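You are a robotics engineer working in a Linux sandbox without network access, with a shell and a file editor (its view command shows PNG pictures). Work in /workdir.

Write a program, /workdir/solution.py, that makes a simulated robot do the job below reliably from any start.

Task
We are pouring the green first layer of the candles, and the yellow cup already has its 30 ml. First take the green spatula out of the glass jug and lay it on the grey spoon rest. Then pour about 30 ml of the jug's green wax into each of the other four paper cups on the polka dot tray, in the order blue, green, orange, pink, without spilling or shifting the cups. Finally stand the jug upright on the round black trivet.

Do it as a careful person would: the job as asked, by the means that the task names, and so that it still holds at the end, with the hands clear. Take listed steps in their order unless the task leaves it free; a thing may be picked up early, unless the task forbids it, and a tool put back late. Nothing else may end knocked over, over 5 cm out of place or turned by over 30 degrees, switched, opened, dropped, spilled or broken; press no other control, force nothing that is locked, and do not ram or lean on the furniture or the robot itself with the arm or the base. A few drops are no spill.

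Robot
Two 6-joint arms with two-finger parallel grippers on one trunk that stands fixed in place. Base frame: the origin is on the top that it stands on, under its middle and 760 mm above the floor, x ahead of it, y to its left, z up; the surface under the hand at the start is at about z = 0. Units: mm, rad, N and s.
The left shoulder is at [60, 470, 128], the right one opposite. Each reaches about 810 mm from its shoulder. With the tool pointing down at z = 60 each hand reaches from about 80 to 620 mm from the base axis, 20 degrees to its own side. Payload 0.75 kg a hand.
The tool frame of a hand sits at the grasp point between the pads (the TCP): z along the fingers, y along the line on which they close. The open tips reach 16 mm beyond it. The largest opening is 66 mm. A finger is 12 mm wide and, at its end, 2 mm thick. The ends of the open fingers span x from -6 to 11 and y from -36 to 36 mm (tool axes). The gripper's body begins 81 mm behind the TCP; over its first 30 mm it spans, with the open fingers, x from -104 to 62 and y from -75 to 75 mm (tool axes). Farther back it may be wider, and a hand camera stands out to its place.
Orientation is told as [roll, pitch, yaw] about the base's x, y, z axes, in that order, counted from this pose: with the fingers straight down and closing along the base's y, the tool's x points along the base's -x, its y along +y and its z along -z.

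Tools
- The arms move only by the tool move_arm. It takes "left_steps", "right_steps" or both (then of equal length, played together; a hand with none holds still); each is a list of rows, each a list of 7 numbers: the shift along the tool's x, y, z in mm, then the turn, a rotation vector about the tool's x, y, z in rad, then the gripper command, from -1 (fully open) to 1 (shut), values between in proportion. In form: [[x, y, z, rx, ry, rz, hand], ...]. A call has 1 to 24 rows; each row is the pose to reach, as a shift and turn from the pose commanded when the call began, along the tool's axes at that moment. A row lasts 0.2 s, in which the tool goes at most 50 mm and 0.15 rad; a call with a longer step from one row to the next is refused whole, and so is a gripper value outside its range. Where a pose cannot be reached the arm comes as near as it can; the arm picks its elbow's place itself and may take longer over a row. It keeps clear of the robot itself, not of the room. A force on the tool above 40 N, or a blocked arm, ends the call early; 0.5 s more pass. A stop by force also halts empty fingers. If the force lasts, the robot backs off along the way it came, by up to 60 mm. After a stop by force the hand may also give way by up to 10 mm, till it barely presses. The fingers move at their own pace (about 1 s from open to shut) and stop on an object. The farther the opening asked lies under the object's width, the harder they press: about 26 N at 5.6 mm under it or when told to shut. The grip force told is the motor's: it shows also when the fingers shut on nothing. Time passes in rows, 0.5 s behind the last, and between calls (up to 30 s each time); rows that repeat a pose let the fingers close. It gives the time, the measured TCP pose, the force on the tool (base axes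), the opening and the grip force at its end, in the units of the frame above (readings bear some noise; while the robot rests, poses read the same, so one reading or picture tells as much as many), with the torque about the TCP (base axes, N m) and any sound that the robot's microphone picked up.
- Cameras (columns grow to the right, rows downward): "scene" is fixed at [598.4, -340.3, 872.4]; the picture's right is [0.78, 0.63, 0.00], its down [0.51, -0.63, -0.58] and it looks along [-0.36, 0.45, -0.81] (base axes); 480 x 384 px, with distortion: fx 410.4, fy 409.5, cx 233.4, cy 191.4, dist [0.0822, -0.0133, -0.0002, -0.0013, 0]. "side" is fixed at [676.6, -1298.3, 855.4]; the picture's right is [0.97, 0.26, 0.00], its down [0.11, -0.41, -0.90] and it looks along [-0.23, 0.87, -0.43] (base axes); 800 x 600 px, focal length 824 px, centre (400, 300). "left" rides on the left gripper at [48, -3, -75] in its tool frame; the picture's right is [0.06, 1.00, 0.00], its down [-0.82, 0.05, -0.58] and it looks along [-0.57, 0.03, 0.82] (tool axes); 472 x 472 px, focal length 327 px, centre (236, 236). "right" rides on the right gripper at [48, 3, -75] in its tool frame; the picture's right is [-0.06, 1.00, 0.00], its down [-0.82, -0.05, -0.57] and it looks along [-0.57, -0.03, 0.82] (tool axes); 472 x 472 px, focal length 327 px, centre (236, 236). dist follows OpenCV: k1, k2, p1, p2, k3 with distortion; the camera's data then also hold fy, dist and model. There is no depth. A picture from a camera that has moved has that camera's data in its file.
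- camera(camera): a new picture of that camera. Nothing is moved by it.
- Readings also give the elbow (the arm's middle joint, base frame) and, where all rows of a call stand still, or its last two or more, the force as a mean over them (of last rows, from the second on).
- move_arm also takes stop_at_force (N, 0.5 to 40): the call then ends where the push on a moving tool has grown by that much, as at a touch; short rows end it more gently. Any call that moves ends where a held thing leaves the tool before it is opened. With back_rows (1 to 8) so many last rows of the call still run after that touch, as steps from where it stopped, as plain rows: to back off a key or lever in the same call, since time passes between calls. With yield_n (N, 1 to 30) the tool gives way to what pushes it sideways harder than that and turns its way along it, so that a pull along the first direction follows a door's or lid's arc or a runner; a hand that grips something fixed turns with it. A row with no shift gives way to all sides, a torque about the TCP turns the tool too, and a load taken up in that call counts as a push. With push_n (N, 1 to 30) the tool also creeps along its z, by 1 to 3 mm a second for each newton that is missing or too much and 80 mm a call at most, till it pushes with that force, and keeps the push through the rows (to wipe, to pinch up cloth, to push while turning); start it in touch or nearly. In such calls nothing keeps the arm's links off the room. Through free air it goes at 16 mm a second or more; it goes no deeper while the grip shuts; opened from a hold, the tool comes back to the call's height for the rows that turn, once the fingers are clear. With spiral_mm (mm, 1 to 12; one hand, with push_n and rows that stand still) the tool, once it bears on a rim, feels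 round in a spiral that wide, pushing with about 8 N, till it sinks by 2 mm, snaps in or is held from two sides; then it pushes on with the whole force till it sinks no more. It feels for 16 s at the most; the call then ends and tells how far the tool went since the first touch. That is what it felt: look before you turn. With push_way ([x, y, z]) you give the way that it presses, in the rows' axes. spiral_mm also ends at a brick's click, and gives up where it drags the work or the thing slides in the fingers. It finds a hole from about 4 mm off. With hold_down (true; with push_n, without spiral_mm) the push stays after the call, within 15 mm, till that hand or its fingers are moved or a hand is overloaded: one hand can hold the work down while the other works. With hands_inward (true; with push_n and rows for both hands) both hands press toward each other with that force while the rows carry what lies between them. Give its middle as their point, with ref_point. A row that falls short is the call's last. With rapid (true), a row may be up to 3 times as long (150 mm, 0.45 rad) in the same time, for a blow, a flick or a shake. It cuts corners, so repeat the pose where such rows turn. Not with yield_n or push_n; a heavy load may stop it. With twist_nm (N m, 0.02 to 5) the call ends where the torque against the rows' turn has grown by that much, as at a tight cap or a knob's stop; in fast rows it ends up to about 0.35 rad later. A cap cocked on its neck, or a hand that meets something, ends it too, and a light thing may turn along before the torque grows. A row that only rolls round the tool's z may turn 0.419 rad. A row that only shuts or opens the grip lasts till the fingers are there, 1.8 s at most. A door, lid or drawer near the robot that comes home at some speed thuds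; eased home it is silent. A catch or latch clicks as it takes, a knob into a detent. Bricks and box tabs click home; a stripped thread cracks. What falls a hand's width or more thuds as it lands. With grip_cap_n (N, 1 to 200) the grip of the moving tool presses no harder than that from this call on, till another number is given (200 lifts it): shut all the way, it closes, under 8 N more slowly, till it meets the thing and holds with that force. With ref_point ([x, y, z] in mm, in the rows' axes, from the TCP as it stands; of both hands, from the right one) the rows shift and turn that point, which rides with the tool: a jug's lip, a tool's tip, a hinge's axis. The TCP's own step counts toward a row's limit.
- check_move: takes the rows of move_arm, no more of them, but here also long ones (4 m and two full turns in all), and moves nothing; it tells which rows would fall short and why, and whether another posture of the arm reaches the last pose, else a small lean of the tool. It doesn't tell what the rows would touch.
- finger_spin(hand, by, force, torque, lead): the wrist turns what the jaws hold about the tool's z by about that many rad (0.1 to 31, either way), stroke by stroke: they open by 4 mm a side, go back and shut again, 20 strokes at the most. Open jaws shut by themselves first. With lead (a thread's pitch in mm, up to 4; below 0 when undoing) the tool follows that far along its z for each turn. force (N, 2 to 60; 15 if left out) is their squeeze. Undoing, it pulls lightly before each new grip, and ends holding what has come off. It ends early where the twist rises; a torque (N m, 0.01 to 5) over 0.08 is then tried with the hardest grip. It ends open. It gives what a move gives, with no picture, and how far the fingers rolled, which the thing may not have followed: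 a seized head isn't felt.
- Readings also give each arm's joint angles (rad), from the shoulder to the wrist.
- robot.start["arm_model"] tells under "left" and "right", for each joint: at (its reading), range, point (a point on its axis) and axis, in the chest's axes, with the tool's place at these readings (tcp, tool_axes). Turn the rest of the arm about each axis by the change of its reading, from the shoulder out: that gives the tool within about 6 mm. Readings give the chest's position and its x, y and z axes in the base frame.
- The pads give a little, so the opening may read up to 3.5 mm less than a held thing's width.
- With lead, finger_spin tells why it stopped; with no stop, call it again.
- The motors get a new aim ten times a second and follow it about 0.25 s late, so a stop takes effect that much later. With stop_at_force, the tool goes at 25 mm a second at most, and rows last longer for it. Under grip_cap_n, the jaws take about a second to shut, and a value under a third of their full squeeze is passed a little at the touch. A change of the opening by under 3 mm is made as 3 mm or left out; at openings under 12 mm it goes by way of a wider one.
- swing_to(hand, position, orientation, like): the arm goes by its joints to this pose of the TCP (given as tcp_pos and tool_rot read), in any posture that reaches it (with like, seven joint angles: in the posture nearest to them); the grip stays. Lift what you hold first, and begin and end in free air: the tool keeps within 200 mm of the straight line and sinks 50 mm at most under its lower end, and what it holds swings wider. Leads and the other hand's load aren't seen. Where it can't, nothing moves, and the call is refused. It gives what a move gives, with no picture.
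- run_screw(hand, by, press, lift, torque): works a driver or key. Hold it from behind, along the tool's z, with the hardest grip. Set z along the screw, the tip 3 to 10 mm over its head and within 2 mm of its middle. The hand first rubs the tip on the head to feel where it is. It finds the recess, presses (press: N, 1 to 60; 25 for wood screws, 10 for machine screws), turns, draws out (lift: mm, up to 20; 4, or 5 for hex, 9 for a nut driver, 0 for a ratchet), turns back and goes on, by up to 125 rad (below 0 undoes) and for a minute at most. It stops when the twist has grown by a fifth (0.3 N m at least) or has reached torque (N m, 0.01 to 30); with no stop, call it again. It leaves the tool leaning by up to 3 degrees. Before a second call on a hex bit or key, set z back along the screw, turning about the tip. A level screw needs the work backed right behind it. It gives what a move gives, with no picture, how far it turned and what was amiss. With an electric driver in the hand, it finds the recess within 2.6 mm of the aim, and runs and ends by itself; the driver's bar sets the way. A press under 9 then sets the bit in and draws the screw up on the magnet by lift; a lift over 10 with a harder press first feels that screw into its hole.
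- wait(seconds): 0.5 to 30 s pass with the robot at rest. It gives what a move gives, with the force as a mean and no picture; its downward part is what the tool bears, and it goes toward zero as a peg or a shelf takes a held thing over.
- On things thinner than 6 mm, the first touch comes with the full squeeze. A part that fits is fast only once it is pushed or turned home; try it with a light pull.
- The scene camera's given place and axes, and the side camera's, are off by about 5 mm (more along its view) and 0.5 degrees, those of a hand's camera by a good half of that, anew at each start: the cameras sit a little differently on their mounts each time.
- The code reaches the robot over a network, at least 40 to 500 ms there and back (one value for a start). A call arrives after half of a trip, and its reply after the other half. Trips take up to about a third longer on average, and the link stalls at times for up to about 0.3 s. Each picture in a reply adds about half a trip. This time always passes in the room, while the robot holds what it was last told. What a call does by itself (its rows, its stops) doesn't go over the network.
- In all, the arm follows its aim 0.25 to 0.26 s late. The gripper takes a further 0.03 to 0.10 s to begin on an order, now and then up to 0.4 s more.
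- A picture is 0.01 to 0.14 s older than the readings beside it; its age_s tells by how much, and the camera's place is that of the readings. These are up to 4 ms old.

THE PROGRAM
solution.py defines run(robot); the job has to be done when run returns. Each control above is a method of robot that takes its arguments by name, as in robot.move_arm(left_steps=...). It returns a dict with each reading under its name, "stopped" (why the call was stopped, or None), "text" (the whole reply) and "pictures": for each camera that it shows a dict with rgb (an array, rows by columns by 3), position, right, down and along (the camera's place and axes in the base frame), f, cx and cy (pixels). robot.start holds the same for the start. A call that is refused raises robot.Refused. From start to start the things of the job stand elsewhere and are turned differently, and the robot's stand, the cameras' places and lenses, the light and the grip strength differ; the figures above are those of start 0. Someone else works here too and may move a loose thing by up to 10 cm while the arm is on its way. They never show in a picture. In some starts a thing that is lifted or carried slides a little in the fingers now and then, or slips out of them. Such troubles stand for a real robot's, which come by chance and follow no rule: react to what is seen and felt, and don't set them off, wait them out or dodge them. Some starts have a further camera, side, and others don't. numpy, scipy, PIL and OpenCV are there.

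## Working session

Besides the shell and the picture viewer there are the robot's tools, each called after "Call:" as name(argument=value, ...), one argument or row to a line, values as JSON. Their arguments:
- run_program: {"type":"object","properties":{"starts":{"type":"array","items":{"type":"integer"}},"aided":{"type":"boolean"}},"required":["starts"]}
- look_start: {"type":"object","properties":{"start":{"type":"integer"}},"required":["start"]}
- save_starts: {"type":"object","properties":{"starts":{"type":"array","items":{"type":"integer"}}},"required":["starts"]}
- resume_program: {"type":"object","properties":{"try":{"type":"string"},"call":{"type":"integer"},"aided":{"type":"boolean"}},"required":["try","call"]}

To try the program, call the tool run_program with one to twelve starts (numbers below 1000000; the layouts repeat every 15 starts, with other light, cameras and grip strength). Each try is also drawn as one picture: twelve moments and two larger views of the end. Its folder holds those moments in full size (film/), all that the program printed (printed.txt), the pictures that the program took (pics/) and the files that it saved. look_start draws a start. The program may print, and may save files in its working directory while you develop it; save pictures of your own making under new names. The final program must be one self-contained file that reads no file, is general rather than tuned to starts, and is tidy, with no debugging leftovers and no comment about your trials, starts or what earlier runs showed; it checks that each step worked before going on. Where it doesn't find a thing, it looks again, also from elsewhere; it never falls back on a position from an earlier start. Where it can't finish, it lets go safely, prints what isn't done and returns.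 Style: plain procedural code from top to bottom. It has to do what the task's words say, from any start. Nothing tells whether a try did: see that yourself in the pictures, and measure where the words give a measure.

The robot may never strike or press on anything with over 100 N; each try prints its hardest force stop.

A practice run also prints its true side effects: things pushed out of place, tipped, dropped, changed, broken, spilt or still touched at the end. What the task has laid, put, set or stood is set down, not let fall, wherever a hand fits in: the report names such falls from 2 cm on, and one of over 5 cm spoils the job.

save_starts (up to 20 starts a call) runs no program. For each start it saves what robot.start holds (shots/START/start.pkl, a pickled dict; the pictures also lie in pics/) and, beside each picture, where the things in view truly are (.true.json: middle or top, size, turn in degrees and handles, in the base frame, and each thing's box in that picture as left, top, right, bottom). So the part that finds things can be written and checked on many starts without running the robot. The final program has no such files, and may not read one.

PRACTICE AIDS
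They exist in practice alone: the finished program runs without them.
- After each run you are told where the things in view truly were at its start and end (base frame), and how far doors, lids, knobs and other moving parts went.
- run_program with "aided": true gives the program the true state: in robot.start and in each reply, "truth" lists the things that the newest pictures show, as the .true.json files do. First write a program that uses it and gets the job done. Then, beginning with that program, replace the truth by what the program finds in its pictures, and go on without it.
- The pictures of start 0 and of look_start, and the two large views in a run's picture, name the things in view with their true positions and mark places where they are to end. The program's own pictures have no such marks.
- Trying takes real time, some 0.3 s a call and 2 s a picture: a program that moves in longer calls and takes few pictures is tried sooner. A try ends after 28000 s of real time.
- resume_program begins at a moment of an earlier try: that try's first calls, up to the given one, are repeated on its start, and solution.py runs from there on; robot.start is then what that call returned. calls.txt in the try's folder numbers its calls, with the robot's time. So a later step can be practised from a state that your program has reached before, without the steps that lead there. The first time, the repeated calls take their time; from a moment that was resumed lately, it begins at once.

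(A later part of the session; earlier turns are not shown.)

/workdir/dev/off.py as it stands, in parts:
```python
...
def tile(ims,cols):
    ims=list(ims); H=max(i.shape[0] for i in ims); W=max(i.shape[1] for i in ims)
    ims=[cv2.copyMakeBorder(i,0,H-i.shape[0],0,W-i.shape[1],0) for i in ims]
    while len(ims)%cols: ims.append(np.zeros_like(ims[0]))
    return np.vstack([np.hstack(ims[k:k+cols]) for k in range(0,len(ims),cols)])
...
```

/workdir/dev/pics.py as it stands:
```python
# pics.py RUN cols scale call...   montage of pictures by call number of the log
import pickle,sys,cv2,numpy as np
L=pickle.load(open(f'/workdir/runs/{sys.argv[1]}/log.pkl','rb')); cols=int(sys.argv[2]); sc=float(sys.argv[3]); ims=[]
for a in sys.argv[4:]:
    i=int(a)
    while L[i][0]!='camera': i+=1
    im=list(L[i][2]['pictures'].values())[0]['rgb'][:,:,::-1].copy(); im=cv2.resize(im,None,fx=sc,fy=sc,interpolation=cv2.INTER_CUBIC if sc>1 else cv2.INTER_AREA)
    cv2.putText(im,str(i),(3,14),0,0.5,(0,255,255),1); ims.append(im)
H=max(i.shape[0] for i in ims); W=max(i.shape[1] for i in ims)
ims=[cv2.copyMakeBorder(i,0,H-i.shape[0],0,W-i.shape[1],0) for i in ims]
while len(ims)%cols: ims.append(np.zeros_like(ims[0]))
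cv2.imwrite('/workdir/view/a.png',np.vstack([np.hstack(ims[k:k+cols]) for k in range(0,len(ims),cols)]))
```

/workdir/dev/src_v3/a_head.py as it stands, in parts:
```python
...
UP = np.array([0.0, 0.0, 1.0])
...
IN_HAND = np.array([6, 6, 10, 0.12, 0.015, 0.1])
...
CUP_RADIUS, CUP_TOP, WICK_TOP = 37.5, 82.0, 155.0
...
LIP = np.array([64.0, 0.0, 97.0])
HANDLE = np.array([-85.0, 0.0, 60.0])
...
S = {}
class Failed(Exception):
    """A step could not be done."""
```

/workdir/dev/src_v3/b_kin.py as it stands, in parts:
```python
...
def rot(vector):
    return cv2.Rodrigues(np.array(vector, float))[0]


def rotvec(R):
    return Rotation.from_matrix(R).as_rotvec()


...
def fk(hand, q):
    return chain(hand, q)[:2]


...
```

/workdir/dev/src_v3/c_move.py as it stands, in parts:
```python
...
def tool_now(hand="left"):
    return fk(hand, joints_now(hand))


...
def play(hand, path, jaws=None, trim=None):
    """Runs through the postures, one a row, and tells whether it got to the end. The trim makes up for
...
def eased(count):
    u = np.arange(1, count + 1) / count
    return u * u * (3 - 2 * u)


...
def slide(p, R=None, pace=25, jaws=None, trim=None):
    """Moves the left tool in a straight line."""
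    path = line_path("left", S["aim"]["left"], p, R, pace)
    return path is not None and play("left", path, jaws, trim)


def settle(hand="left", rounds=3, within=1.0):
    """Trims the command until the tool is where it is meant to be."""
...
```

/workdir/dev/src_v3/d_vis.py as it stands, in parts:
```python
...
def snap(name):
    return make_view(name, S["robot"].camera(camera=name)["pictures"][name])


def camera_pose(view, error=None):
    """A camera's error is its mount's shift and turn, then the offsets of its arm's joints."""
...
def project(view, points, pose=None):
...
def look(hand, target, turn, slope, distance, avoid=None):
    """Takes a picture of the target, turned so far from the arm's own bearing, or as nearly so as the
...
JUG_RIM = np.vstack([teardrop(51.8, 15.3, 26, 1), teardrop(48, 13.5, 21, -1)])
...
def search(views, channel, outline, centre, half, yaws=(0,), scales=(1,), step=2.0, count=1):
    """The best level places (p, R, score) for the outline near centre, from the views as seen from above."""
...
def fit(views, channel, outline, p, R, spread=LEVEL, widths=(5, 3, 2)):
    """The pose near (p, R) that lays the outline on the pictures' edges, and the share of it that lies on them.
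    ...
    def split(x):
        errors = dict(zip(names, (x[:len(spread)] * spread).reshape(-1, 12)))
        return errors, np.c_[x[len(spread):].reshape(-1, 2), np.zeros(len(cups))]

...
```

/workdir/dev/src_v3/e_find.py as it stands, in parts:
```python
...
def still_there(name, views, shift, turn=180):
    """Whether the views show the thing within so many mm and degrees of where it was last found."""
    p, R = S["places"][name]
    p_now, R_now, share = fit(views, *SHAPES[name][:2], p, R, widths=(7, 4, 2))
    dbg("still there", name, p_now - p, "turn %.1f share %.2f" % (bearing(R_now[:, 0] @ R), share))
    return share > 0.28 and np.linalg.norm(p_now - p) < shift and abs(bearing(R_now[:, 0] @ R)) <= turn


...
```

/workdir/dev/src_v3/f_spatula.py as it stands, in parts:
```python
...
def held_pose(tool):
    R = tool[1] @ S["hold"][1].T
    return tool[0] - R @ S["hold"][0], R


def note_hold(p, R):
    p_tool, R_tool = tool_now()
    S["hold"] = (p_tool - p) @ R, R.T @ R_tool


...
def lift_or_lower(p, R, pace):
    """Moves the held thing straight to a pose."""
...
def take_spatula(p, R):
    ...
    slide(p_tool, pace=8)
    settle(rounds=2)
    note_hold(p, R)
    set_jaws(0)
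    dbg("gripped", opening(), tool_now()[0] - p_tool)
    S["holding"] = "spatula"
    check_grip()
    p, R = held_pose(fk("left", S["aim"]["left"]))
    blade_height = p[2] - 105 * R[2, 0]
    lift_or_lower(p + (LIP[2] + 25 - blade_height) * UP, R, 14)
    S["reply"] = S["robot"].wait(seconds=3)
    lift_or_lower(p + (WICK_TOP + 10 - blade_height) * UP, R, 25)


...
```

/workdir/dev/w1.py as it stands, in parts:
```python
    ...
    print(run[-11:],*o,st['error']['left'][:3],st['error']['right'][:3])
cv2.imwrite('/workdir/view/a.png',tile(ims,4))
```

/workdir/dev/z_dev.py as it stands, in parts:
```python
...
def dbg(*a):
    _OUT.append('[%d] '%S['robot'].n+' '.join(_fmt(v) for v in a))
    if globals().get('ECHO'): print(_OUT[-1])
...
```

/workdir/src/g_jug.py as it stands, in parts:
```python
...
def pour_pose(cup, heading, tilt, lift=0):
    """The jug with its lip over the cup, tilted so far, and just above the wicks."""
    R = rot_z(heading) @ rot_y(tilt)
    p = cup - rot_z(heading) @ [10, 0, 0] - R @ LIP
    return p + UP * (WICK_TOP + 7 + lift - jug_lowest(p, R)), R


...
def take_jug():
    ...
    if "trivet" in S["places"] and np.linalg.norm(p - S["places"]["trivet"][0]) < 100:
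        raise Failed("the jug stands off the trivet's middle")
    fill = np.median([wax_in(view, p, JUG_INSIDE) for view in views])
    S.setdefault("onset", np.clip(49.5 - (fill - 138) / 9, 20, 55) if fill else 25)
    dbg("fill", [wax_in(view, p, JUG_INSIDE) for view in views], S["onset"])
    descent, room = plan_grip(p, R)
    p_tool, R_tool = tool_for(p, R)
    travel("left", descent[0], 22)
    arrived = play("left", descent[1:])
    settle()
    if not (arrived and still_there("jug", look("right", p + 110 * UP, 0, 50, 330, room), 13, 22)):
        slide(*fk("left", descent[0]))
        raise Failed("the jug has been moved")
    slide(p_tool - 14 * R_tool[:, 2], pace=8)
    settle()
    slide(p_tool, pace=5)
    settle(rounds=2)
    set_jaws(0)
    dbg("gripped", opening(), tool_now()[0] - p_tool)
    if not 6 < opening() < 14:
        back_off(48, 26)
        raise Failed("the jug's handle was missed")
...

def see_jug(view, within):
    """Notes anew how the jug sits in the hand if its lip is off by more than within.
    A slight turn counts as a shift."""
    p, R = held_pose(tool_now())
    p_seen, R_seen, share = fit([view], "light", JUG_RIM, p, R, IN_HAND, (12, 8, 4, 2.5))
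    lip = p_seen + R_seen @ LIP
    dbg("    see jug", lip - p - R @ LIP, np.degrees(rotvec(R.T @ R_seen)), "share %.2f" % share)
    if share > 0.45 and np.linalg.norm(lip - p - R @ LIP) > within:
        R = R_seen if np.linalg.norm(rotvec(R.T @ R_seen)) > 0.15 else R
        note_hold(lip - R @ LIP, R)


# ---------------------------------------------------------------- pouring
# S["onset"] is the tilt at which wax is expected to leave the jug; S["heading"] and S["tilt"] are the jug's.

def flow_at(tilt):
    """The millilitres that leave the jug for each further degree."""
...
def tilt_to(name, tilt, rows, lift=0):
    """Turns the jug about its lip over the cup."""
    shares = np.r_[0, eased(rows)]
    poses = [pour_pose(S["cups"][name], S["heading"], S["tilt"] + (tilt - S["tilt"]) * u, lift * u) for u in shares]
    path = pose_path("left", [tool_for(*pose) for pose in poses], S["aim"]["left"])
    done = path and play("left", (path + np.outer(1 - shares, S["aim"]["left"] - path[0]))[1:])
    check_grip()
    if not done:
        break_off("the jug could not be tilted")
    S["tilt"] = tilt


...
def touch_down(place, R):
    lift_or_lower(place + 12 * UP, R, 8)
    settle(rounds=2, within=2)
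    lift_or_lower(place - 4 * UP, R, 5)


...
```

```bash
cd /workdir; cat > dev/j2.py <<'E'
import sys; exec(open('/workdir/dev/off.py').read()); ECHO=False
def single(view,p,R): return fit([view], "light", JUG_RIM, p, R, IN_HAND, (12, 8, 4, 2.5))
def multi(view,p,R):
    return max((fit([view], "light", JUG_RIM, p+R@[0,y,z], R, IN_HAND, (8, 4, 2.5)) for y,z in ((0,0),(11,0),(-11,0),(0,12),(0,-12))),key=lambda f:f[2])
def coarse(view,p,R):
    # turn the world so that the jug stands upright
    c,Rc=camera_pose(view); v=dict(view,name='scene',told=((c-p)@R,R.T@Rc)); keep=S['error']['scene'],S['clear']['scene']
    S['error']['scene']=np.zeros(12); S['clear']['scene']=S['clear']['right']
    q,_,sc=search([v],"light",JUG_RIM,np.zeros(3),24,scales=(0.94,0.97,1,1.03,1.06),step=1)[0]
    S['error']['scene'],S['clear']['scene']=keep
    return fit([view], "light", JUG_RIM, p+R@q, R, IN_HAND, (6, 4, 2.5))
rng=np.random.default_rng(0)
res={}
for s in sys.argv[1:]:
    st,C=pickle.load(open(f'/tmp/jug_{s}.pkl','rb')); S.clear(); S.update(st)
    for c in C[:-1:4]:
        S['hold']=c['hold0']; p,R=held_pose(c['tool']); ref=p+R@(LIP+[-1,-3,-2])
        a=rng.uniform(0,2*np.pi); d=rng.uniform(5,16); dR=rot([rng.choice([-1,1])*rng.uniform(0.05,0.14),0,0])
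        p2=p+R@(HANDLE-dR@HANDLE+[0,d*np.cos(a),d*np.sin(a)]); R2=R@dR
        for kind,(pp,RR) in (('same',(p,R)),('slid',(p2,R2))):
            for f in (single,multi,coarse):
                t=time.process_time(); ps,Rs,sh=f(c['view'],pp,RR); t=time.process_time()-t
                res.setdefault((kind,f.__name__),[]).append([*((ps+Rs@LIP-ref)@R),*np.degrees(rotvec(R.T@Rs)),sh,t])
for k,v in res.items():
    v=np.array(v); e=np.linalg.norm(v[:,:3],axis=1); ok=v[:,6]>0.45
    print(k,'n',len(v),'err50/90/max',np.percentile(e,[50,90,100]),'acc %.2f'%ok.mean(),'err of acc',np.percentile(e[ok],[50,90,100]),'rot mean',v[ok,3:6].mean(0),'sd',v[ok,3:6].std(0),'share %.2f t %.2f'%(v[:,6].mean(),v[:,7].mean()))
E
OMP_NUM_THREADS=1 python dev/j2.py 23 28 102 103 104 105 106 107 108
```

```text
('same', 'single') n 171 err50/90/max [2.3 5.6 8.1] acc 1.00 err of acc [2.3 5.6 8.1] rot mean [ 0.7  0.2 -0.7] sd [1.9 0.3 1. ] share 0.78 t 0.05
('same', 'multi') n 171 err50/90/max [ 2.3  5.6 10.6] acc 0.99 err of acc [2.3 5.6 9.6] rot mean [ 0.7  0.2 -0.6] sd [2.1 0.3 1. ] share 0.79 t 0.24
('same', 'coarse') n 171 err50/90/max [2.4 5.7 9.8] acc 0.98 err of acc [2.4 5.6 7.1] rot mean [ 0.3  0.2 -0.7] sd [1.7 0.3 1.2] share 0.78 t 0.07
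('slid', 'single') n 171 err50/90/max [ 2.7 11.  23.5] acc 0.88 err of acc [ 2.1  6.3 16. ] rot mean [ 0.5  0.2 -0.5] sd [3.8 0.3 1.9] share 0.71 t 0.06
('slid', 'multi') n 171 err50/90/max [ 2.1  6.1 16.7] acc 0.98 err of acc [ 2.1  5.9 16.7] rot mean [ 0.4  0.2 -0.7] sd [4.  0.3 1.3] share 0.78 t 0.25
('slid', 'coarse') n 171 err50/90/max [ 2.2  6.6 19.4] acc 0.95 err of acc [ 2.1  6.  19.4] rot mean [ 0.2  0.3 -0.6] sd [4.1 0.3 1.5] share 0.77 t 0.07
```

```bash
cd /workdir; cat > dev/j3.py <<'E'
import sys; exec(open('/workdir/dev/j2.py').read().split('rng=')[0])
for s in sys.argv[1:]:
    st,C=pickle.load(open(f'/tmp/jug_{s}.pkl','rb')); S.clear(); S.update(st); print('==',s)
    for i,c in enumerate(C):
        if c['within']<10 and i%7: continue
        S['hold']=c['hold0']; p,R=held_pose(c['tool']); o=[]
        for f in (single,multi,coarse):
            ps,Rs,sh=f(c['view'],p,R); o.append('%s %s %.2f'%(np.rint((ps+Rs@LIP-p-R@LIP)@R),np.rint(np.degrees(rotvec(R.T@Rs))),sh))
        print(c['n'],c['within'],*['%-44s'%x for x in o])
E
OMP_NUM_THREADS=1 python dev/j3.py 101 112 115
```

```text
== 101
114 10 [-2.  3. -8.] [-0. -1.  4.] 0.49             [  1.  -5. -10.] [ 3.  1. -3.] 0.61          [ 1. -6. -9.] [ 3.  0. -3.] 0.60            
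130 7 [-0. -5. -9.] [ 1.  1. -3.] 0.76             [-0. -5. -9.] [ 1.  1. -3.] 0.75             [-0. -5. -9.] [ 1.  1. -3.] 0.75            
145 7 [ 0. -5. -8.] [ 1.  1. -3.] 0.69             [ 0. -5. -8.] [ 1.  1. -3.] 0.71             [ 1. -5. -7.] [ 1.  1. -3.] 0.70            
152 10 [-1.  7.  0.] [-4.  0. -2.] 0.47             [0. 9. 1.] [-2.  0. -1.] 0.46                [-3.  4. -4.] [-0.  1. -0.] 0.42            
166 3 [-1.  9. -6.] [-4.  0.  3.] 0.52             [ 0.  8. -6.] [-6.  1. -0.] 0.58             [ 1.  7. -5.] [-3.  1. -2.] 0.54            
180 7 [-0.  8. -7.] [-10.   1.   1.] 0.60          [ 1.  9. -5.] [-3.  1.  1.] 0.53             [ 1.  9. -5.] [-3.  1.  1.] 0.52            
195 7 [-3.  9. -3.] [-3.  1.  3.] 0.48             [-0.  9. -6.] [-5.  1.  1.] 0.55             [-2. 10. -0.] [-0.  1.  3.] 0.52            
202 10 [ 1.  7. -6.] [-5.  0.  1.] 0.62             [ 1.  6. -6.] [-4.  1.  1.] 0.62             [ 1.  7. -6.] [-4.  0.  1.] 0.64            
216 3 [-0.  7. -7.] [-3.  0.  1.] 0.89             [-0.  7. -8.] [-1.  1.  2.] 0.91             [-0.  7. -7.] [-2.  0.  1.] 0.90            
230 7 [-0.  7. -7.] [-5.  0.  0.] 0.95             [-0.  8. -8.] [-2.  0.  1.] 0.94             [-0.  7. -7.] [-4.  0.  1.] 0.95            
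248 10 [-2.  8. -7.] [-5.  1.  2.] 0.59             [-2.  8. -7.] [-4.  1.  3.] 0.58             [-2.  8. -7.] [-4.  0.  2.] 0.60            
262 3 [-1.  6. -8.] [-4.  0.  1.] 0.94             [-1.  6. -8.] [-4.  0.  1.] 0.94             [-1.  6. -8.] [-3.  0.  1.] 0.93            
276 7 [ -1.   6. -10.] [-3.  0.  1.] 0.93          [ -1.   6. -10.] [-3.  0.  0.] 0.94          [ -1.   6. -10.] [-0.  0.  1.] 0.93         
299 14 [-4. -1. -2.] [-6.  0. -2.] 0.63             [-4. -2. -2.] [-6.  0. -2.] 0.63             [-12.  -9.  -2.] [-5.  0. -8.] 0.49         
== 112
114 10 [ 1.  9. -5.] [-6. -0.  3.] 0.37             [ -1.   3. -10.] [ 1. -0. -1.] 0.41          [16.  1.  4.] [-1.  0. -3.] 0.46            
128 7 [ -3.   8. -12.] [-3.  0. -0.] 0.35          [  1.  13. -11.] [-5.  1.  1.] 0.79          [  1.  13. -11.] [-5.  1.  1.] 0.79         
143 7 [-4.  6. -9.] [-4. -0. -1.] 0.32             [  1.  13. -10.] [-7.  1.  1.] 0.74          [  0.  14. -12.] [-4. -0.  2.] 0.66         
150 10 [-10.  -3. -10.] [-0. -1.  2.] 0.38          [-2. 18. -3.] [-6. -0.  4.] 0.39             [-9. -5. -9.] [-0. -0. -3.] 0.41            
164 3 [ -3.  11. -10.] [-5.  0.  8.] 0.45          [ -2.   9. -12.] [-6.  0.  8.] 0.51          [ 2. 16. -4.] [-7.  0. -1.] 0.52            
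178 7 [-1.  6. -8.] [-11.  -1.  -2.] 0.58          [-1.  7. -9.] [-10.  -1.  -0.] 0.52          [ 2. 17. -3.] [-6.  0. -0.] 0.48            
194 10 [-4.  9. -8.] [-6.  0.  3.] 0.48             [ 0. 17. -3.] [-6.  1.  4.] 0.53             [  3.  16. -10.] [-2.  0.  2.] 0.52         
199 3 [ 0. 13. -9.] [-6. -1.  4.] 0.65             [ 1. 16. -7.] [-6. -0.  5.] 0.67             [ 3. 17. -7.] [-11.   1.   3.] 0.81         
210 10 [-10.   0. -11.] [-1. -1.  3.] 0.42          [-2. 16. -3.] [-3.  0.  5.] 0.42             [  5.  13. -11.] [ 1.  1. -2.] 0.43         
220 3 [-1. 14. -5.] [-2. -0.  6.] 0.42             [ 0. 19. -2.] [-4.  0.  6.] 0.44             [ 5. 15. -4.] [-6.  1. -1.] 0.58            
234 7 [ 1.  7. -8.] [-8. -1.  0.] 0.37             [ 2.  9. -6.] [-8. -0. -1.] 0.45             [ 4. 14. -4.] [-7.  0. -1.] 0.61            
248 7 [  2.   4. -10.] [-6. -0.  1.] 0.38          [ 3. 14. -3.] [-6.  0.  2.] 0.45             [ 4. 14. -3.] [-7.  0. -2.] 0.56            
261 10 [-3.  6. -7.] [-5. -0.  0.] 0.36             [ 1.  9. -4.] [-1.  0. -2.] 0.43             [  2.  14. -13.] [-4.  0.  2.] 0.64         
271 3 [-4.  7. -5.] [-2. -0.  3.] 0.26             [  2.  14. -10.] [-5.  1.  2.] 0.88          [  2.  14. -10.] [-5.  1.  2.] 0.87         
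285 7 [-5.  5. -9.] [-1. -0.  2.] 0.29             [  2.  14. -11.] [-3.  1.  2.] 0.93          [  2.  14. -10.] [-2.  0.  3.] 0.95         
299 7 [-7.  3. -7.] [-1. -0.  3.] 0.25             [  2.  14. -10.] [-2.  0.  2.] 0.94          [  2.  14. -10.] [-2.  0.  2.] 0.94         
313 14 [-10.   2.  -9.] [-12.   0.  -8.] 0.58       [ 5.  8. -3.] [-7.  1. -4.] 0.47             [ 1. 17. -2.] [-3.  0.  2.] 0.37            
== 115
114 10 [-1. -3. -3.] [1. 0. 0.] 0.61                [-1. -3. -3.] [2. 0. 0.] 0.61                [-1. -4. -3.] [ 2.  0. -0.] 0.62            
129 7 [-2. -5. -3.] [ 1.  0. -1.] 0.79             [-2. -5. -3.] [-0.  0. -2.] 0.79             [-2. -5. -3.] [ 0.  0. -1.] 0.79            
144 7 [-2. -5. -2.] [ 1.  0. -1.] 0.70             [-2. -5. -4.] [ 3.  0. -1.] 0.70             [-2. -5. -2.] [ 0.  1. -2.] 0.69            
151 10 [-2. -7. -2.] [ 3. -1. -3.] 0.56             [-2. -7. -2.] [ 3. -1. -3.] 0.58             [-0. -4. -2.] [ 2.  0. -1.] 0.53            
165 3 [-1. -5. -2.] [-2.  1. -2.] 0.65             [-1. -5. -2.] [-2.  0. -2.] 0.68             [-1. -5. -2.] [-3.  1. -2.] 0.66            
179 7 [-0. -5. -2.] [-0.  1. -1.] 0.75             [-0. -5. -2.] [-0.  1. -1.] 0.78             [-0. -5. -2.] [-1.  1. -1.] 0.75            
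195 10 [-0.  6. -4.] [-5. -0.  3.] 0.49             [-0.  6. -4.] [-5.  0.  3.] 0.47             [ 0.  6. -4.] [-5. -0.  2.] 0.50            
201 3 [ 0.  4. -5.] [-5.  1.  1.] 0.80             [ 0.  4. -5.] [-5.  1.  1.] 0.80             [ 0.  4. -5.] [-5.  0.  1.] 0.80            
215 7 [ 0.  5. -6.] [-4.  0.  2.] 0.88             [ 0.  5. -6.] [-4.  0.  2.] 0.89             [ 0.  5. -6.] [-3.  0.  2.] 0.88            
229 7 [ 0.  5. -6.] [-3.  0.  2.] 0.90             [ 0.  5. -6.] [0. 0. 2.] 0.91                [ 0.  5. -6.] [-2.  0.  2.] 0.90            
239 10 [-1.  4. -5.] [-5.  0.  1.] 0.61             [-1.  3. -5.] [-5.  0.  0.] 0.63             [-1.  5. -5.] [-6.  1.  1.] 0.63            
250 3 [-1.  5. -7.] [-4.  0.  2.] 0.89             [-1.  5. -7.] [-4.  0.  2.] 0.89             [-1.  5. -7.] [-3.  0.  2.] 0.90            
264 7 [-0.  4. -7.] [-4.  0.  1.] 0.90             [-0.  4. -7.] [6. 0. 2.] 0.92                [-0.  4. -7.] [-1.  0.  1.] 0.91            
279 7 [-1.  5. -6.] [-4.  0.  2.] 0.88             [-1.  5. -6.] [-5.  0.  2.] 0.89             [-1.  5. -6.] [-3.  0.  2.] 0.89            
291 14 [-3.  7. -4.] [-11.   0.   1.] 0.60          [-3.  8. -4.] [-11.   1.   1.] 0.58          [-1.  5. -2.] [-6.  0. -4.] 0.41            
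```

```bash
cd /workdir; cat > dev/j4.py <<'E'
import sys; exec(open('/workdir/dev/off.py').read()); ECHO=False
ims=[]
for a in sys.argv[1:]:
    s,n=a.split(':'); st,C=pickle.load(open(f'/tmp/jug_{s}.pkl','rb')); S.clear(); S.update(st)
    c=min(C,key=lambda c:abs(c['n']-int(n))); v=c['view']; u=project(v,c['tool'][0]); 
    im=cv2.getRectSubPix(v['rgb'][:,:,::-1].copy(),(130,130),(float(u[0]),float(min(u[1],400)))); im=cv2.resize(im,None,fx=3,fy=3,interpolation=cv2.INTER_CUBIC)
    im=np.uint8(255*(im/255.)**0.6); cv2.putText(im,f"{s}:{c['n']}",(3,14),0,0.5,(0,255,255),1); ims.append(im)
cv2.imwrite('/workdir/view/a.png',tile(ims,4))
E
python dev/j4.py 115:129 115:179 115:215 115:291 101:130 101:145 101:216 101:299 112:128 112:271 106:260 106:297
```

```text
(no output)
```

View /workdir/view/a.png

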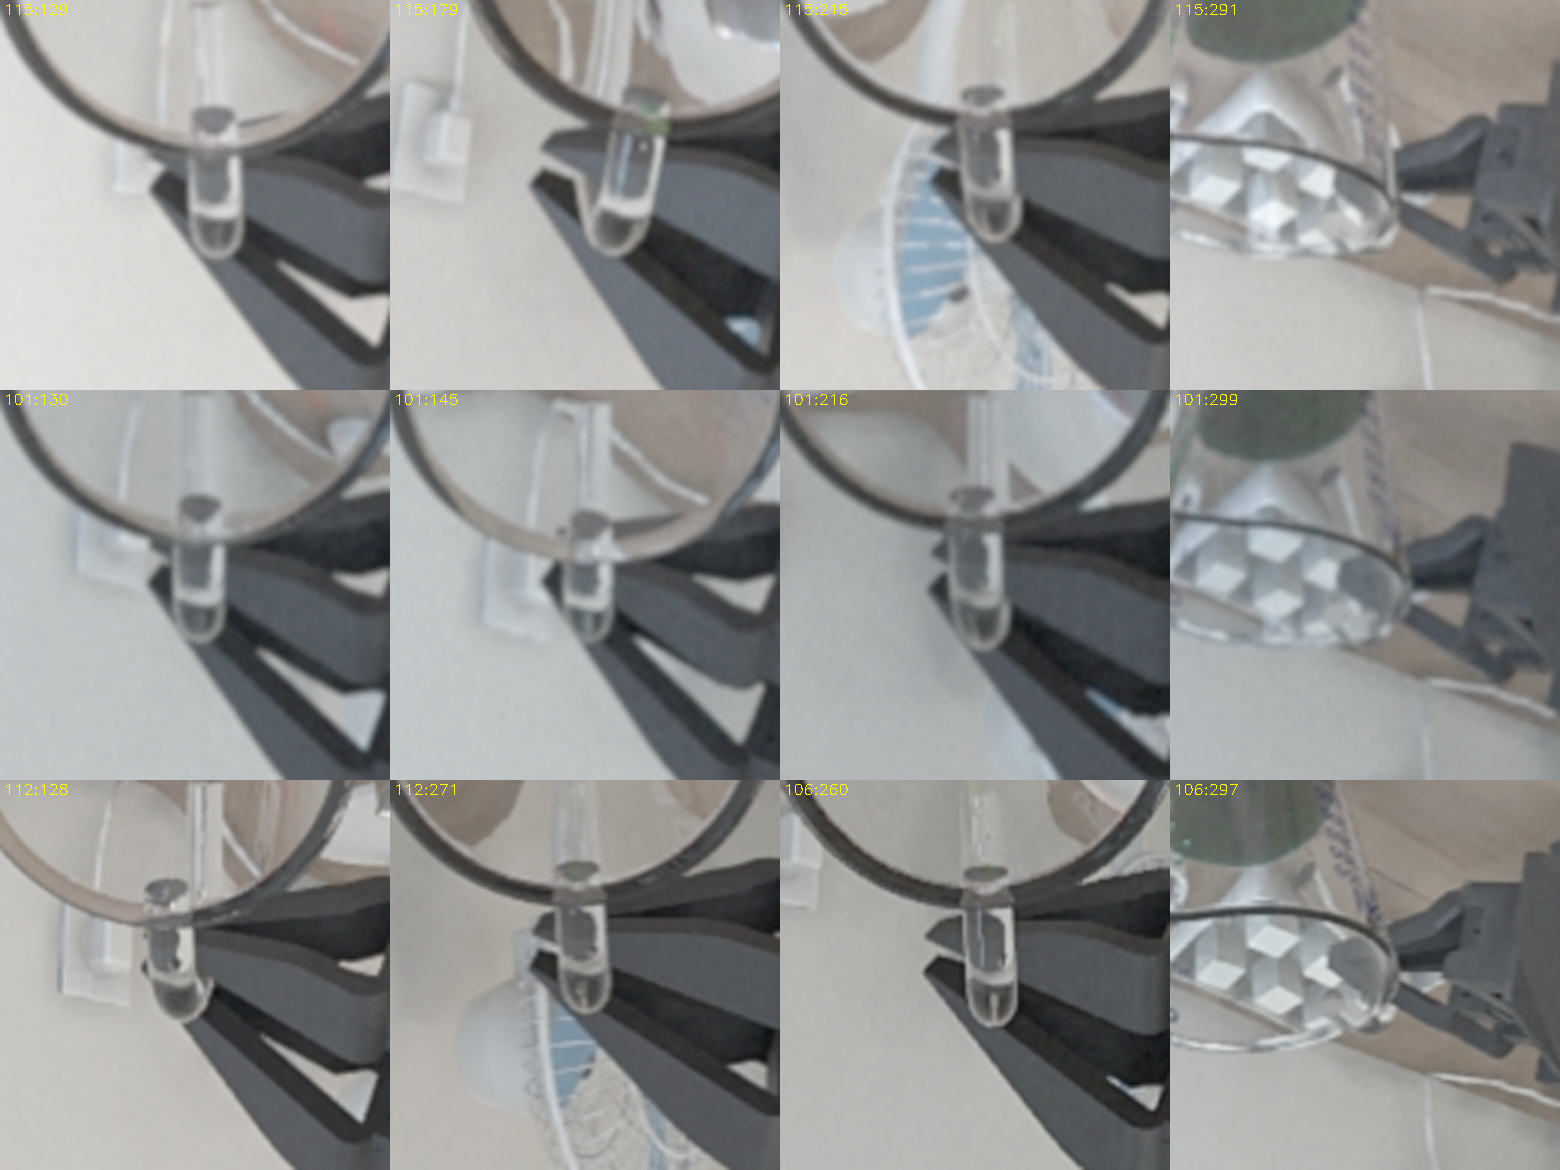

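```bash
cd /workdir; python dev/pics.py 018_start115 3 1.2 291 294 303; cp view/a.png view/b.png; python dev/pics.py 018_start101 3 1.2 299 304 312; python -c "
import cv2,numpy as np
cv2.imwrite('view/a.png',np.vstack([cv2.imread('view/b.png'),cv2.imread('view/a.png')]))"; python - <<'E'
import pickle,numpy as np
np.set_printoptions(precision=1,suppress=True)
for s,a,b in ((115,287,303),(101,296,312),(102,293,308)):
    L=pickle.load(open(f'/workdir/runs/018_start{s}/log.pkl','rb')); print(s)
    for i in range(a,b):
        n,k,r=L[i]
        if n=='camera': print(i,'cam'); continue
        print(i,list(k),len(k.get('left_steps',[])),'t',r['t'],np.array(r['left_tcp_pos']),np.degrees(r['left_tool_rot']),'F',np.array(r['left_contact_force']),'w',r['left_gripper_width'])
E
```

```text
115
287 ['left_steps'] 15 t 362.1 [605.2 136.3 133.2] [ -8.6 -66.6  -7. ] F [0.6 0.4 1.8] w 8.6
288 ['left_steps'] 2 t 363.1 [602.9 137.8 127.8] [ -8.7 -66.6  -6.9] F [ 3.5 -1.3  1. ] w 8.6
289 ['left_steps'] 2 t 364.1 [602.1 139.  125.2] [ -9.4 -66.2  -5.9] F [ 3.1 -2.8 -0.3] w 8.6
290 ['right_steps', 'left_steps'] 14 t 367.4 [602.3 141.  122.5] [ -8.9 -65.8  -6.2] F [-0.8  1.2  0.3] w 8.6
291 cam
292 ['left_steps'] 8 t 369.9 [602.7 139.4  96.3] [ -9.8 -66.5  -5.6] F [ 3.  -1.7  1.4] w 8.6
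293 ['left_steps'] 6 t 371.7 [603.7 138.7  83.6] [-11.6 -66.6  -3.8] F [0.8 0.8 3.1] w 8.6
294 cam
295 ['left_steps'] 1 t 372.8 [604.2 139.9  84.2] [-11.7 -66.9  -3.3] F [0.4 1.9 4.1] w 26.6
296 ['left_steps'] 2 t 373.8 [601.2 138.   82.3] [-11.5 -67.   -3.7] F [ 5.8 -5.8  0.3] w 26.6
297 ['left_steps'] 2 t 374.7 [600.9 138.2  81.6] [-11.8 -66.8  -3.3] F [ 4.5 -2.4 -2.5] w 26.6
298 ['left_steps'] 2 t 375.7 [600.5 137.5  81.8] [-11.7 -66.8  -3.4] F [ 6.9 -5.  -4.4] w 26.6
299 ['left_steps'] 2 t 376.7 [600.  136.5  82.2] [-12.  -66.9  -3.2] F [ 12.2 -10.6  -6.8] w 26.6
300 ['left_steps'] 2 t 377.6 [599.9 136.3  85.3] [-12.3 -67.2  -3.1] F [ 12.2 -10.   -7.5] w 26.3
301 ['left_steps'] 9 t 380.0 [559.5 151.7 106.2] [-12.7 -67.3  -2.7] F [13.8 -9.8 -7. ] w 26.6
302 ['left_steps'] 11 t 382.8 [551.8 154.3 241.7] [ -9.9 -64.2  -5.3] F [ 0.9 -0.5 -7.8] w 26.6
101
296 ['left_steps'] 2 t 459.8 [594.3 132.4 126.3] [-17.8 -65.4   2. ] F [ 4.8 -3.1 -1. ] w 9.1
297 ['left_steps'] 2 t 461.0 [592.9 132.1 124.1] [-17.7 -64.9   2.1] F [ 7.1 -3.9 -4. ] w 9.1
298 ['right_steps', 'left_steps'] 14 t 464.7 [593.  131.8 124.4] [-18.8 -65.    3. ] F [ 4.8 -4.9 -4. ] w 9.1
299 cam
300 ['left_steps'] 8 t 467.6 [592.6 131.8 101.7] [-19.4 -65.6   3.3] F [0.1 0.8 2. ] w 9.1
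301 ['left_steps'] 2 t 468.8 [592.4 131.1 100.5] [-19.5 -65.7   3.3] F [ 0.8 -1.4  1.8] w 9.1
302 ['left_steps'] 2 t 470.0 [593.2 133.5  96. ] [-18.5 -65.5   2.7] F [-5.2  3.4  1.1] w 9.1
303 ['left_steps'] 6 t 472.0 [594.7 133.   83.5] [-19.  -65.7   3.4] F [-1.4  2.   4.1] w 9.1
304 cam
305 ['left_steps'] 1 t 473.6 [595.  133.8  83.4] [-20.1 -65.5   4.8] F [1.  1.8 1.6] w 26.2
306 ['left_steps'] 2 t 474.8 [592.9 130.2  84.9] [-20.9 -65.9   5.5] F [ 7.4 -4.1 -0.9] w 26.2
307 ['left_steps'] 2 t 476.0 [591.4 131.1  82.3] [-20.2 -65.7   4.8] F [ 7.9 -6.8 -1.9] w 26.2
308 ['left_steps'] 2 t 477.2 [591.4 131.3  82.5] [-20.  -65.8   4.6] F [11.8 -8.8 -4.5] w 26.2
309 ['left_steps'] 2 t 478.5 [591.3 131.5  83.8] [-20.4 -65.7   5.1] F [12.  -8.6 -7. ] w 26.2
310 ['left_steps'] 9 t 481.1 [550.2 145.5 104.9] [-20.6 -66.    5.2] F [12.1 -8.2 -5.8] w 26.2
311 ['left_steps'] 11 t 484.1 [545.5 149.5 242.1] [-17.7 -64.1   2.5] F [-0.2  0.6 -7.6] w 26.2
102
293 ['left_steps'] 2 t 401.9 [577.4 107.  115.2] [-20.4 -63.8   4.3] F [ 3.9 -4.4 -0.8] w 8.5
294 ['left_steps'] 2 t 403.0 [577.6 109.  112.9] [-20.  -63.4   4.1] F [ 5.4 -5.9 -3.5] w 8.5
295 ['right_steps', 'left_steps'] 14 t 406.4 [576.5 110.  110.5] [-20.2 -63.2   4.3] F [ 2.7 -1.7 -3.6] w 8.5
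296 cam
297 ['left_steps'] 8 t 409.0 [576.5 109.6  87. ] [-21.4 -63.8   5.2] F [ 2.9 -2.4  2. ] w 8.5
298 ['left_steps'] 2 t 410.1 [576.1 111.6  81. ] [-20.1 -63.    4.6] F [-4.8  4.9  1.3] w 8.5
299 ['left_steps'] 2 t 411.1 [576.3 110.5  81.5] [-19.4 -63.5   3.5] F [-8.4  6.7  1.2] w 8.5
300 ['left_steps'] 6 t 413.0 [577.7 109.2  69.1] [-20.5 -63.7   4.4] F [-0.7  2.2  1.6] w 8.5
301 cam
302 ['left_steps'] 1 t 414.3 [577.5 109.8  68.7] [-21.8 -63.3   6.1] F [-5.8  5.7  0.9] w 25.6
303 ['left_steps'] 2 t 415.3 [576.1 106.8  70.4] [-23.2 -63.6   7.4] F [ 5.8 -3.7  0.7] w 25.6
304 ['left_steps'] 2 t 416.4 [574.6 108.   67.6] [-22.5 -63.4   6.8] F [10.2 -5.9 -1.9] w 25.6
305 ['left_steps'] 2 t 417.4 [574.4 108.6  66.9] [-22.1 -63.2   6.6] F [ 8.3 -7.5 -5.6] w 25.6
306 ['left_steps'] 2 t 418.5 [574.2 109.   66.8] [-22.4 -63.1   7. ] F [10.  -8.9 -7.3] w 25.6
307 ['left_steps'] 2 t 419.5 [574.5 108.8  72.1] [-22.8 -63.5   7.4] F [ 9.9 -6.9 -7.3] w 25.6
```

View /workdir/view/a.png

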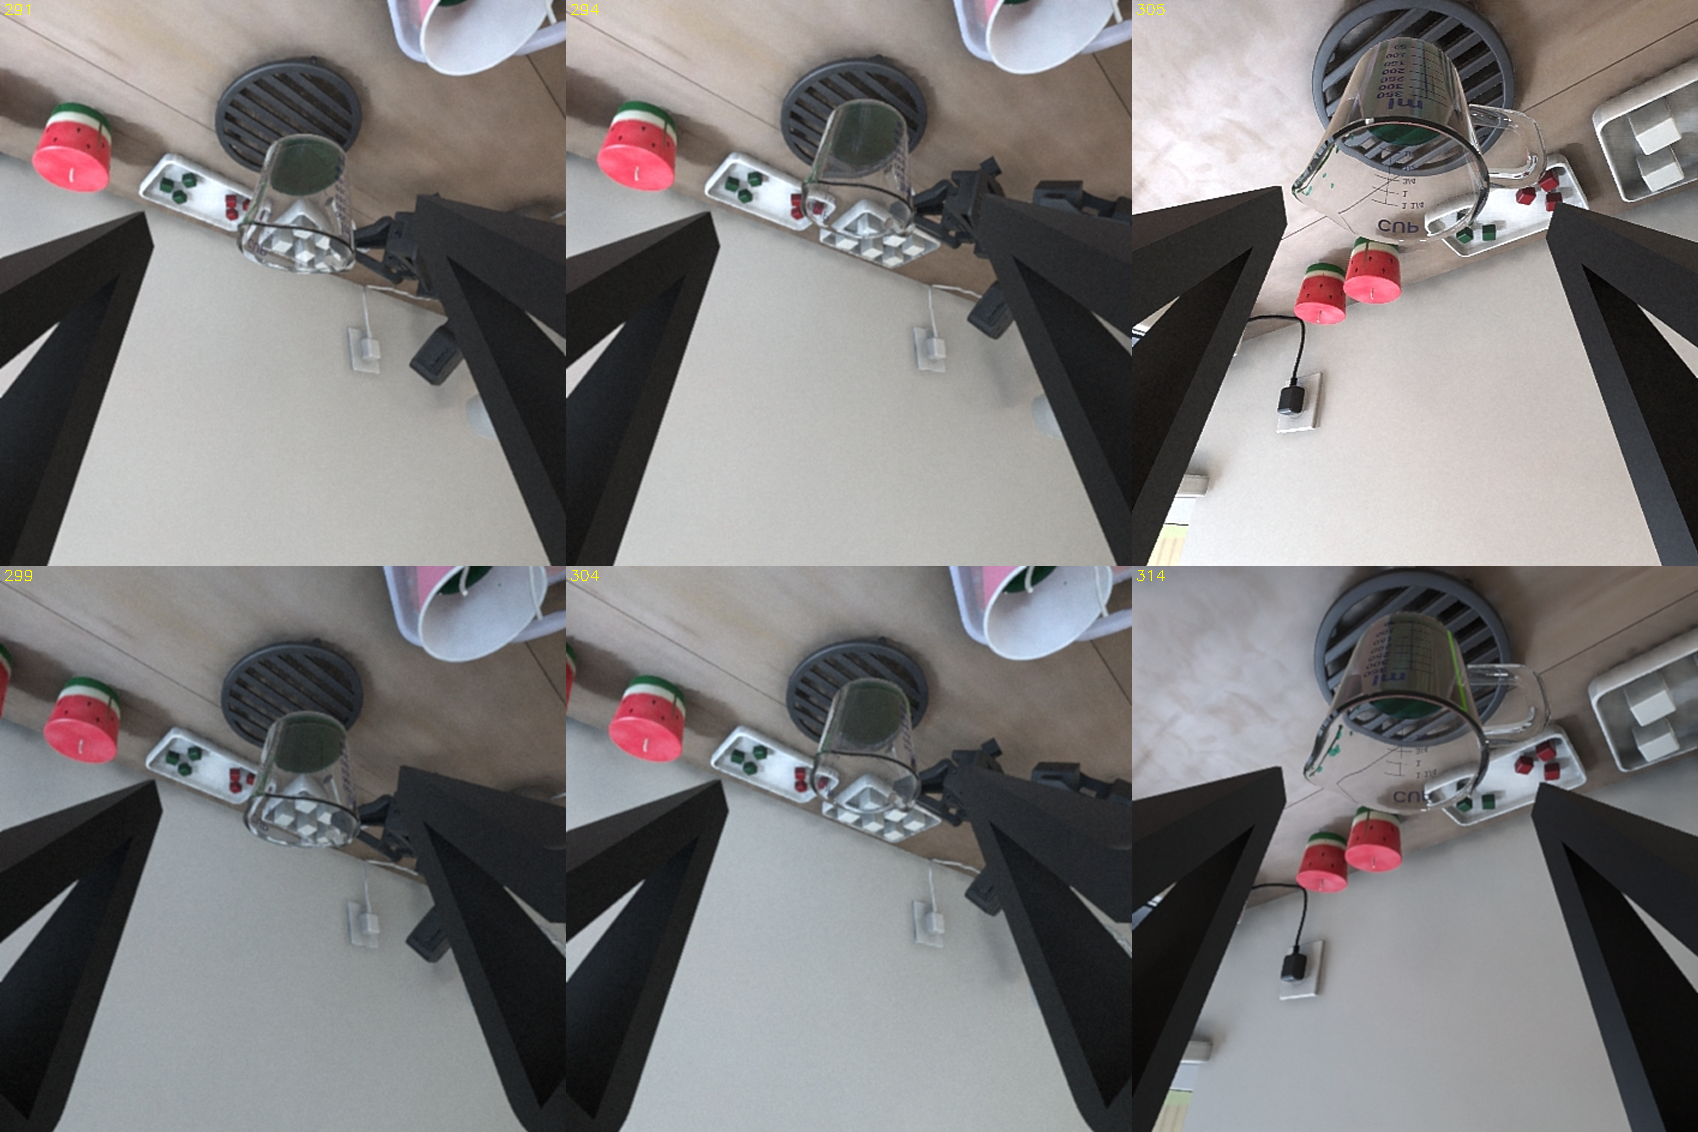

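```bash
cd /workdir; python - <<'E'
import re
def sub(f,a,b):
    t=open('src/'+f).read(); assert t.count(a)==1,(f,a,t.count(a)); open('src/'+f,'w').write(t.replace(a,b))
sub('f_spatula.py','''    blade_height = p[2] - 105 * R[2, 0]
    lift_or_lower(p + (LIP[2] + 25 - blade_height) * UP, R, 14)
    S["reply"] = S["robot"].wait(seconds=3)
    lift_or_lower(p + (WICK_TOP + 10 - blade_height) * UP, R, 25)
''','''    blade_height = p[2] - 105 * R[2, 0]
    lift_or_lower(p + (LIP[2] + 25 - blade_height) * UP, R, 14)
    S["reply"] = S["robot"].wait(seconds=3)
''')
t=open('src/g_jug.py').read()
a=t.index('def see_jug'); b=t.index('# ---------------------------------------------------------------- pouring')
sub('g_jug.py',t[a:b],'''def see_jug(view, within):
    """Notes anew how the jug sits in the hand if it has slid so that its lip is off by more than within."""
    p, R = held_pose(tool_now())
    shift, best = np.zeros(3), 0.45
    for guess in ([0, 0, 0], [0, 11, 0], [0, -11, 0], [0, 0, -12], [0, 0, 12]):
        p_seen, R_seen, share = fit([view], "light", JUG_RIM, p + R @ guess, R, IN_HAND, (10, 6, 4, 2.5))
        if share > best:
            shift, best = p_seen + R_seen @ LIP - p - R @ LIP, share + 0.05
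        if best > 0.7:
            break
    dbg("    see jug", shift, guess, "share %.2f" % (best - 0.05))
    if np.linalg.norm(shift) > within:
        note_hold(p + shift, R)


''')
sub('g_jug.py','''    """Turns the jug about its lip over the cup."""
    shares = np.r_[0, eased(rows)]
''','''    """Turns the jug about its lip over the cup. A lip that is out of place is eased back on the way."""
    lip = held_pose(fk("left", S["aim"]["left"]))[0] - pour_pose(S["cups"][name], S["heading"], S["tilt"])[0]
    shares = np.r_[0, eased(max(rows, int(np.linalg.norm(lip) / 2.5)))]
''')
sub('g_jug.py','''    arrived = play("left", descent[1:])
    settle()
    if not (arrived and still_there("jug", look("right", p + 110 * UP, 0, 50, 330, room), 13, 22)):
        slide(*fk("left", descent[0]))
        raise Failed("the jug has been moved")
''','''    if not still_there("jug", look("right", p + 110 * UP, 0, 50, 330, room), 13, 22):
        raise Failed("the jug has been moved")
    arrived = play("left", descent[1:])
    settle()
    if not (arrived and still_there("jug", [snap("right")], 13, 22)):
        slide(*fk("left", descent[0]))
        raise Failed("the jug has been moved")
''')
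sub('g_jug.py','lift_or_lower(place - 4 * UP, R, 5)','lift_or_lower(place - 6 * UP, R, 5)')
E
sed -i 's/    lip = held_pose(fk/    offset = held_pose(fk/; s/int(np.linalg.norm(lip) \/ 2.5)/int(np.linalg.norm(offset) \/ 2.5)/' src/g_jug.py
cat dev/sim.py | head -60; cat dev/sim3.py | head -40
```

```text
# kinematic dry run of the planners
exec(open('/workdir/dev/off.py').read())
np.set_printoptions(precision=2)
class Sim:
    Refused=type('Refused',(Exception,),{}); n=0; truth=[]; marks=[]
    def __init__(s): s.start=pickle.load(open('/workdir/shots/1/start.pkl','rb'))
r=Sim(); begin(r); S['cups']=true_cups(int(sys.argv[1]) if len(sys.argv)>1 else 1); S['onset']=49
axes=tool_axes(83,66); S["hold"] = HANDLE + rot_y(-GIVE) @ (5 * axes[:, 2]), rot_y(-GIVE) @ axes
S['aim']['left']=posture('left',*tool_for(np.array([435,157,180.]),rot_z(-132))); print(S['aim']['left'],fk('right',PARK)[0],fk('left',PARK)[0])
for n in ORDER:
    t=time.time(); h,w=plan_pour(S['cups'][n]); way=carry_path(*pour_pose(S['cups'][n],h,S['onset']-16,10)); S['aim']['left']=way[-1]; S['onset']+=6; print(n,len(way),way[-1],w,time.time()-t)
t=time.time(); plan_standing(np.array([580,40,18.])); print(time.time()-t)
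exec(open('/workdir/dev/off.py').read())
np.set_printoptions(precision=2)
class Sim:
    Refused=type('Refused',(Exception,),{}); n=0; truth=[]; marks=[]
    def __init__(s): s.start=pickle.load(open('/workdir/shots/1/start.pkl','rb'))
r=Sim(); begin(r)
def best(cup,onset,lift=0,show=False):
    tilts=np.linspace(onset-16,min(onset+70/flow_at(onset),85),7); out=[]
    for h in range(-210,-80,4):
        poses=[tool_for(*pour_pose(np.array([*cup,0.]),h,t,lift)) for t in tilts]; f=posture('left',*poses[0]); path=f is not None and pose_path('left',poses,f)
        if path:
            out.append((comfort(path),h))
            if show: P=np.array(path); print(h,'%.2f'%comfort(path),'q1 %.2f q3 %.2f q5 %.2f..%.2f q4 %.2f..%.2f'%(P[:,0].max(),P[:,2].min(),P[:,4].min(),P[:,4].max(),P[0,3],P[-1,3]))
    return '%.2f@%d'%max(out) if out else '  none   '
for heading,lean in ((83,66),(83,58),(83,50),(83,74),(83,82),(72,66),(95,66),(72,58),(95,58)):
    axes=tool_axes(heading,lean); S["hold"]=HANDLE+rot_y(-GIVE)@(5*axes[:,2]),rot_y(-GIVE)@axes
    if (heading,lean)==(83,66): best((213,-77),51,show=True)
    print(heading,lean,[best(c,o) for c,o in (((333,-59),47),((208,-102),51),((213,-77),51),((232,-29),51),((246,-58),51),((283,57),56),((391,28),62))])
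```

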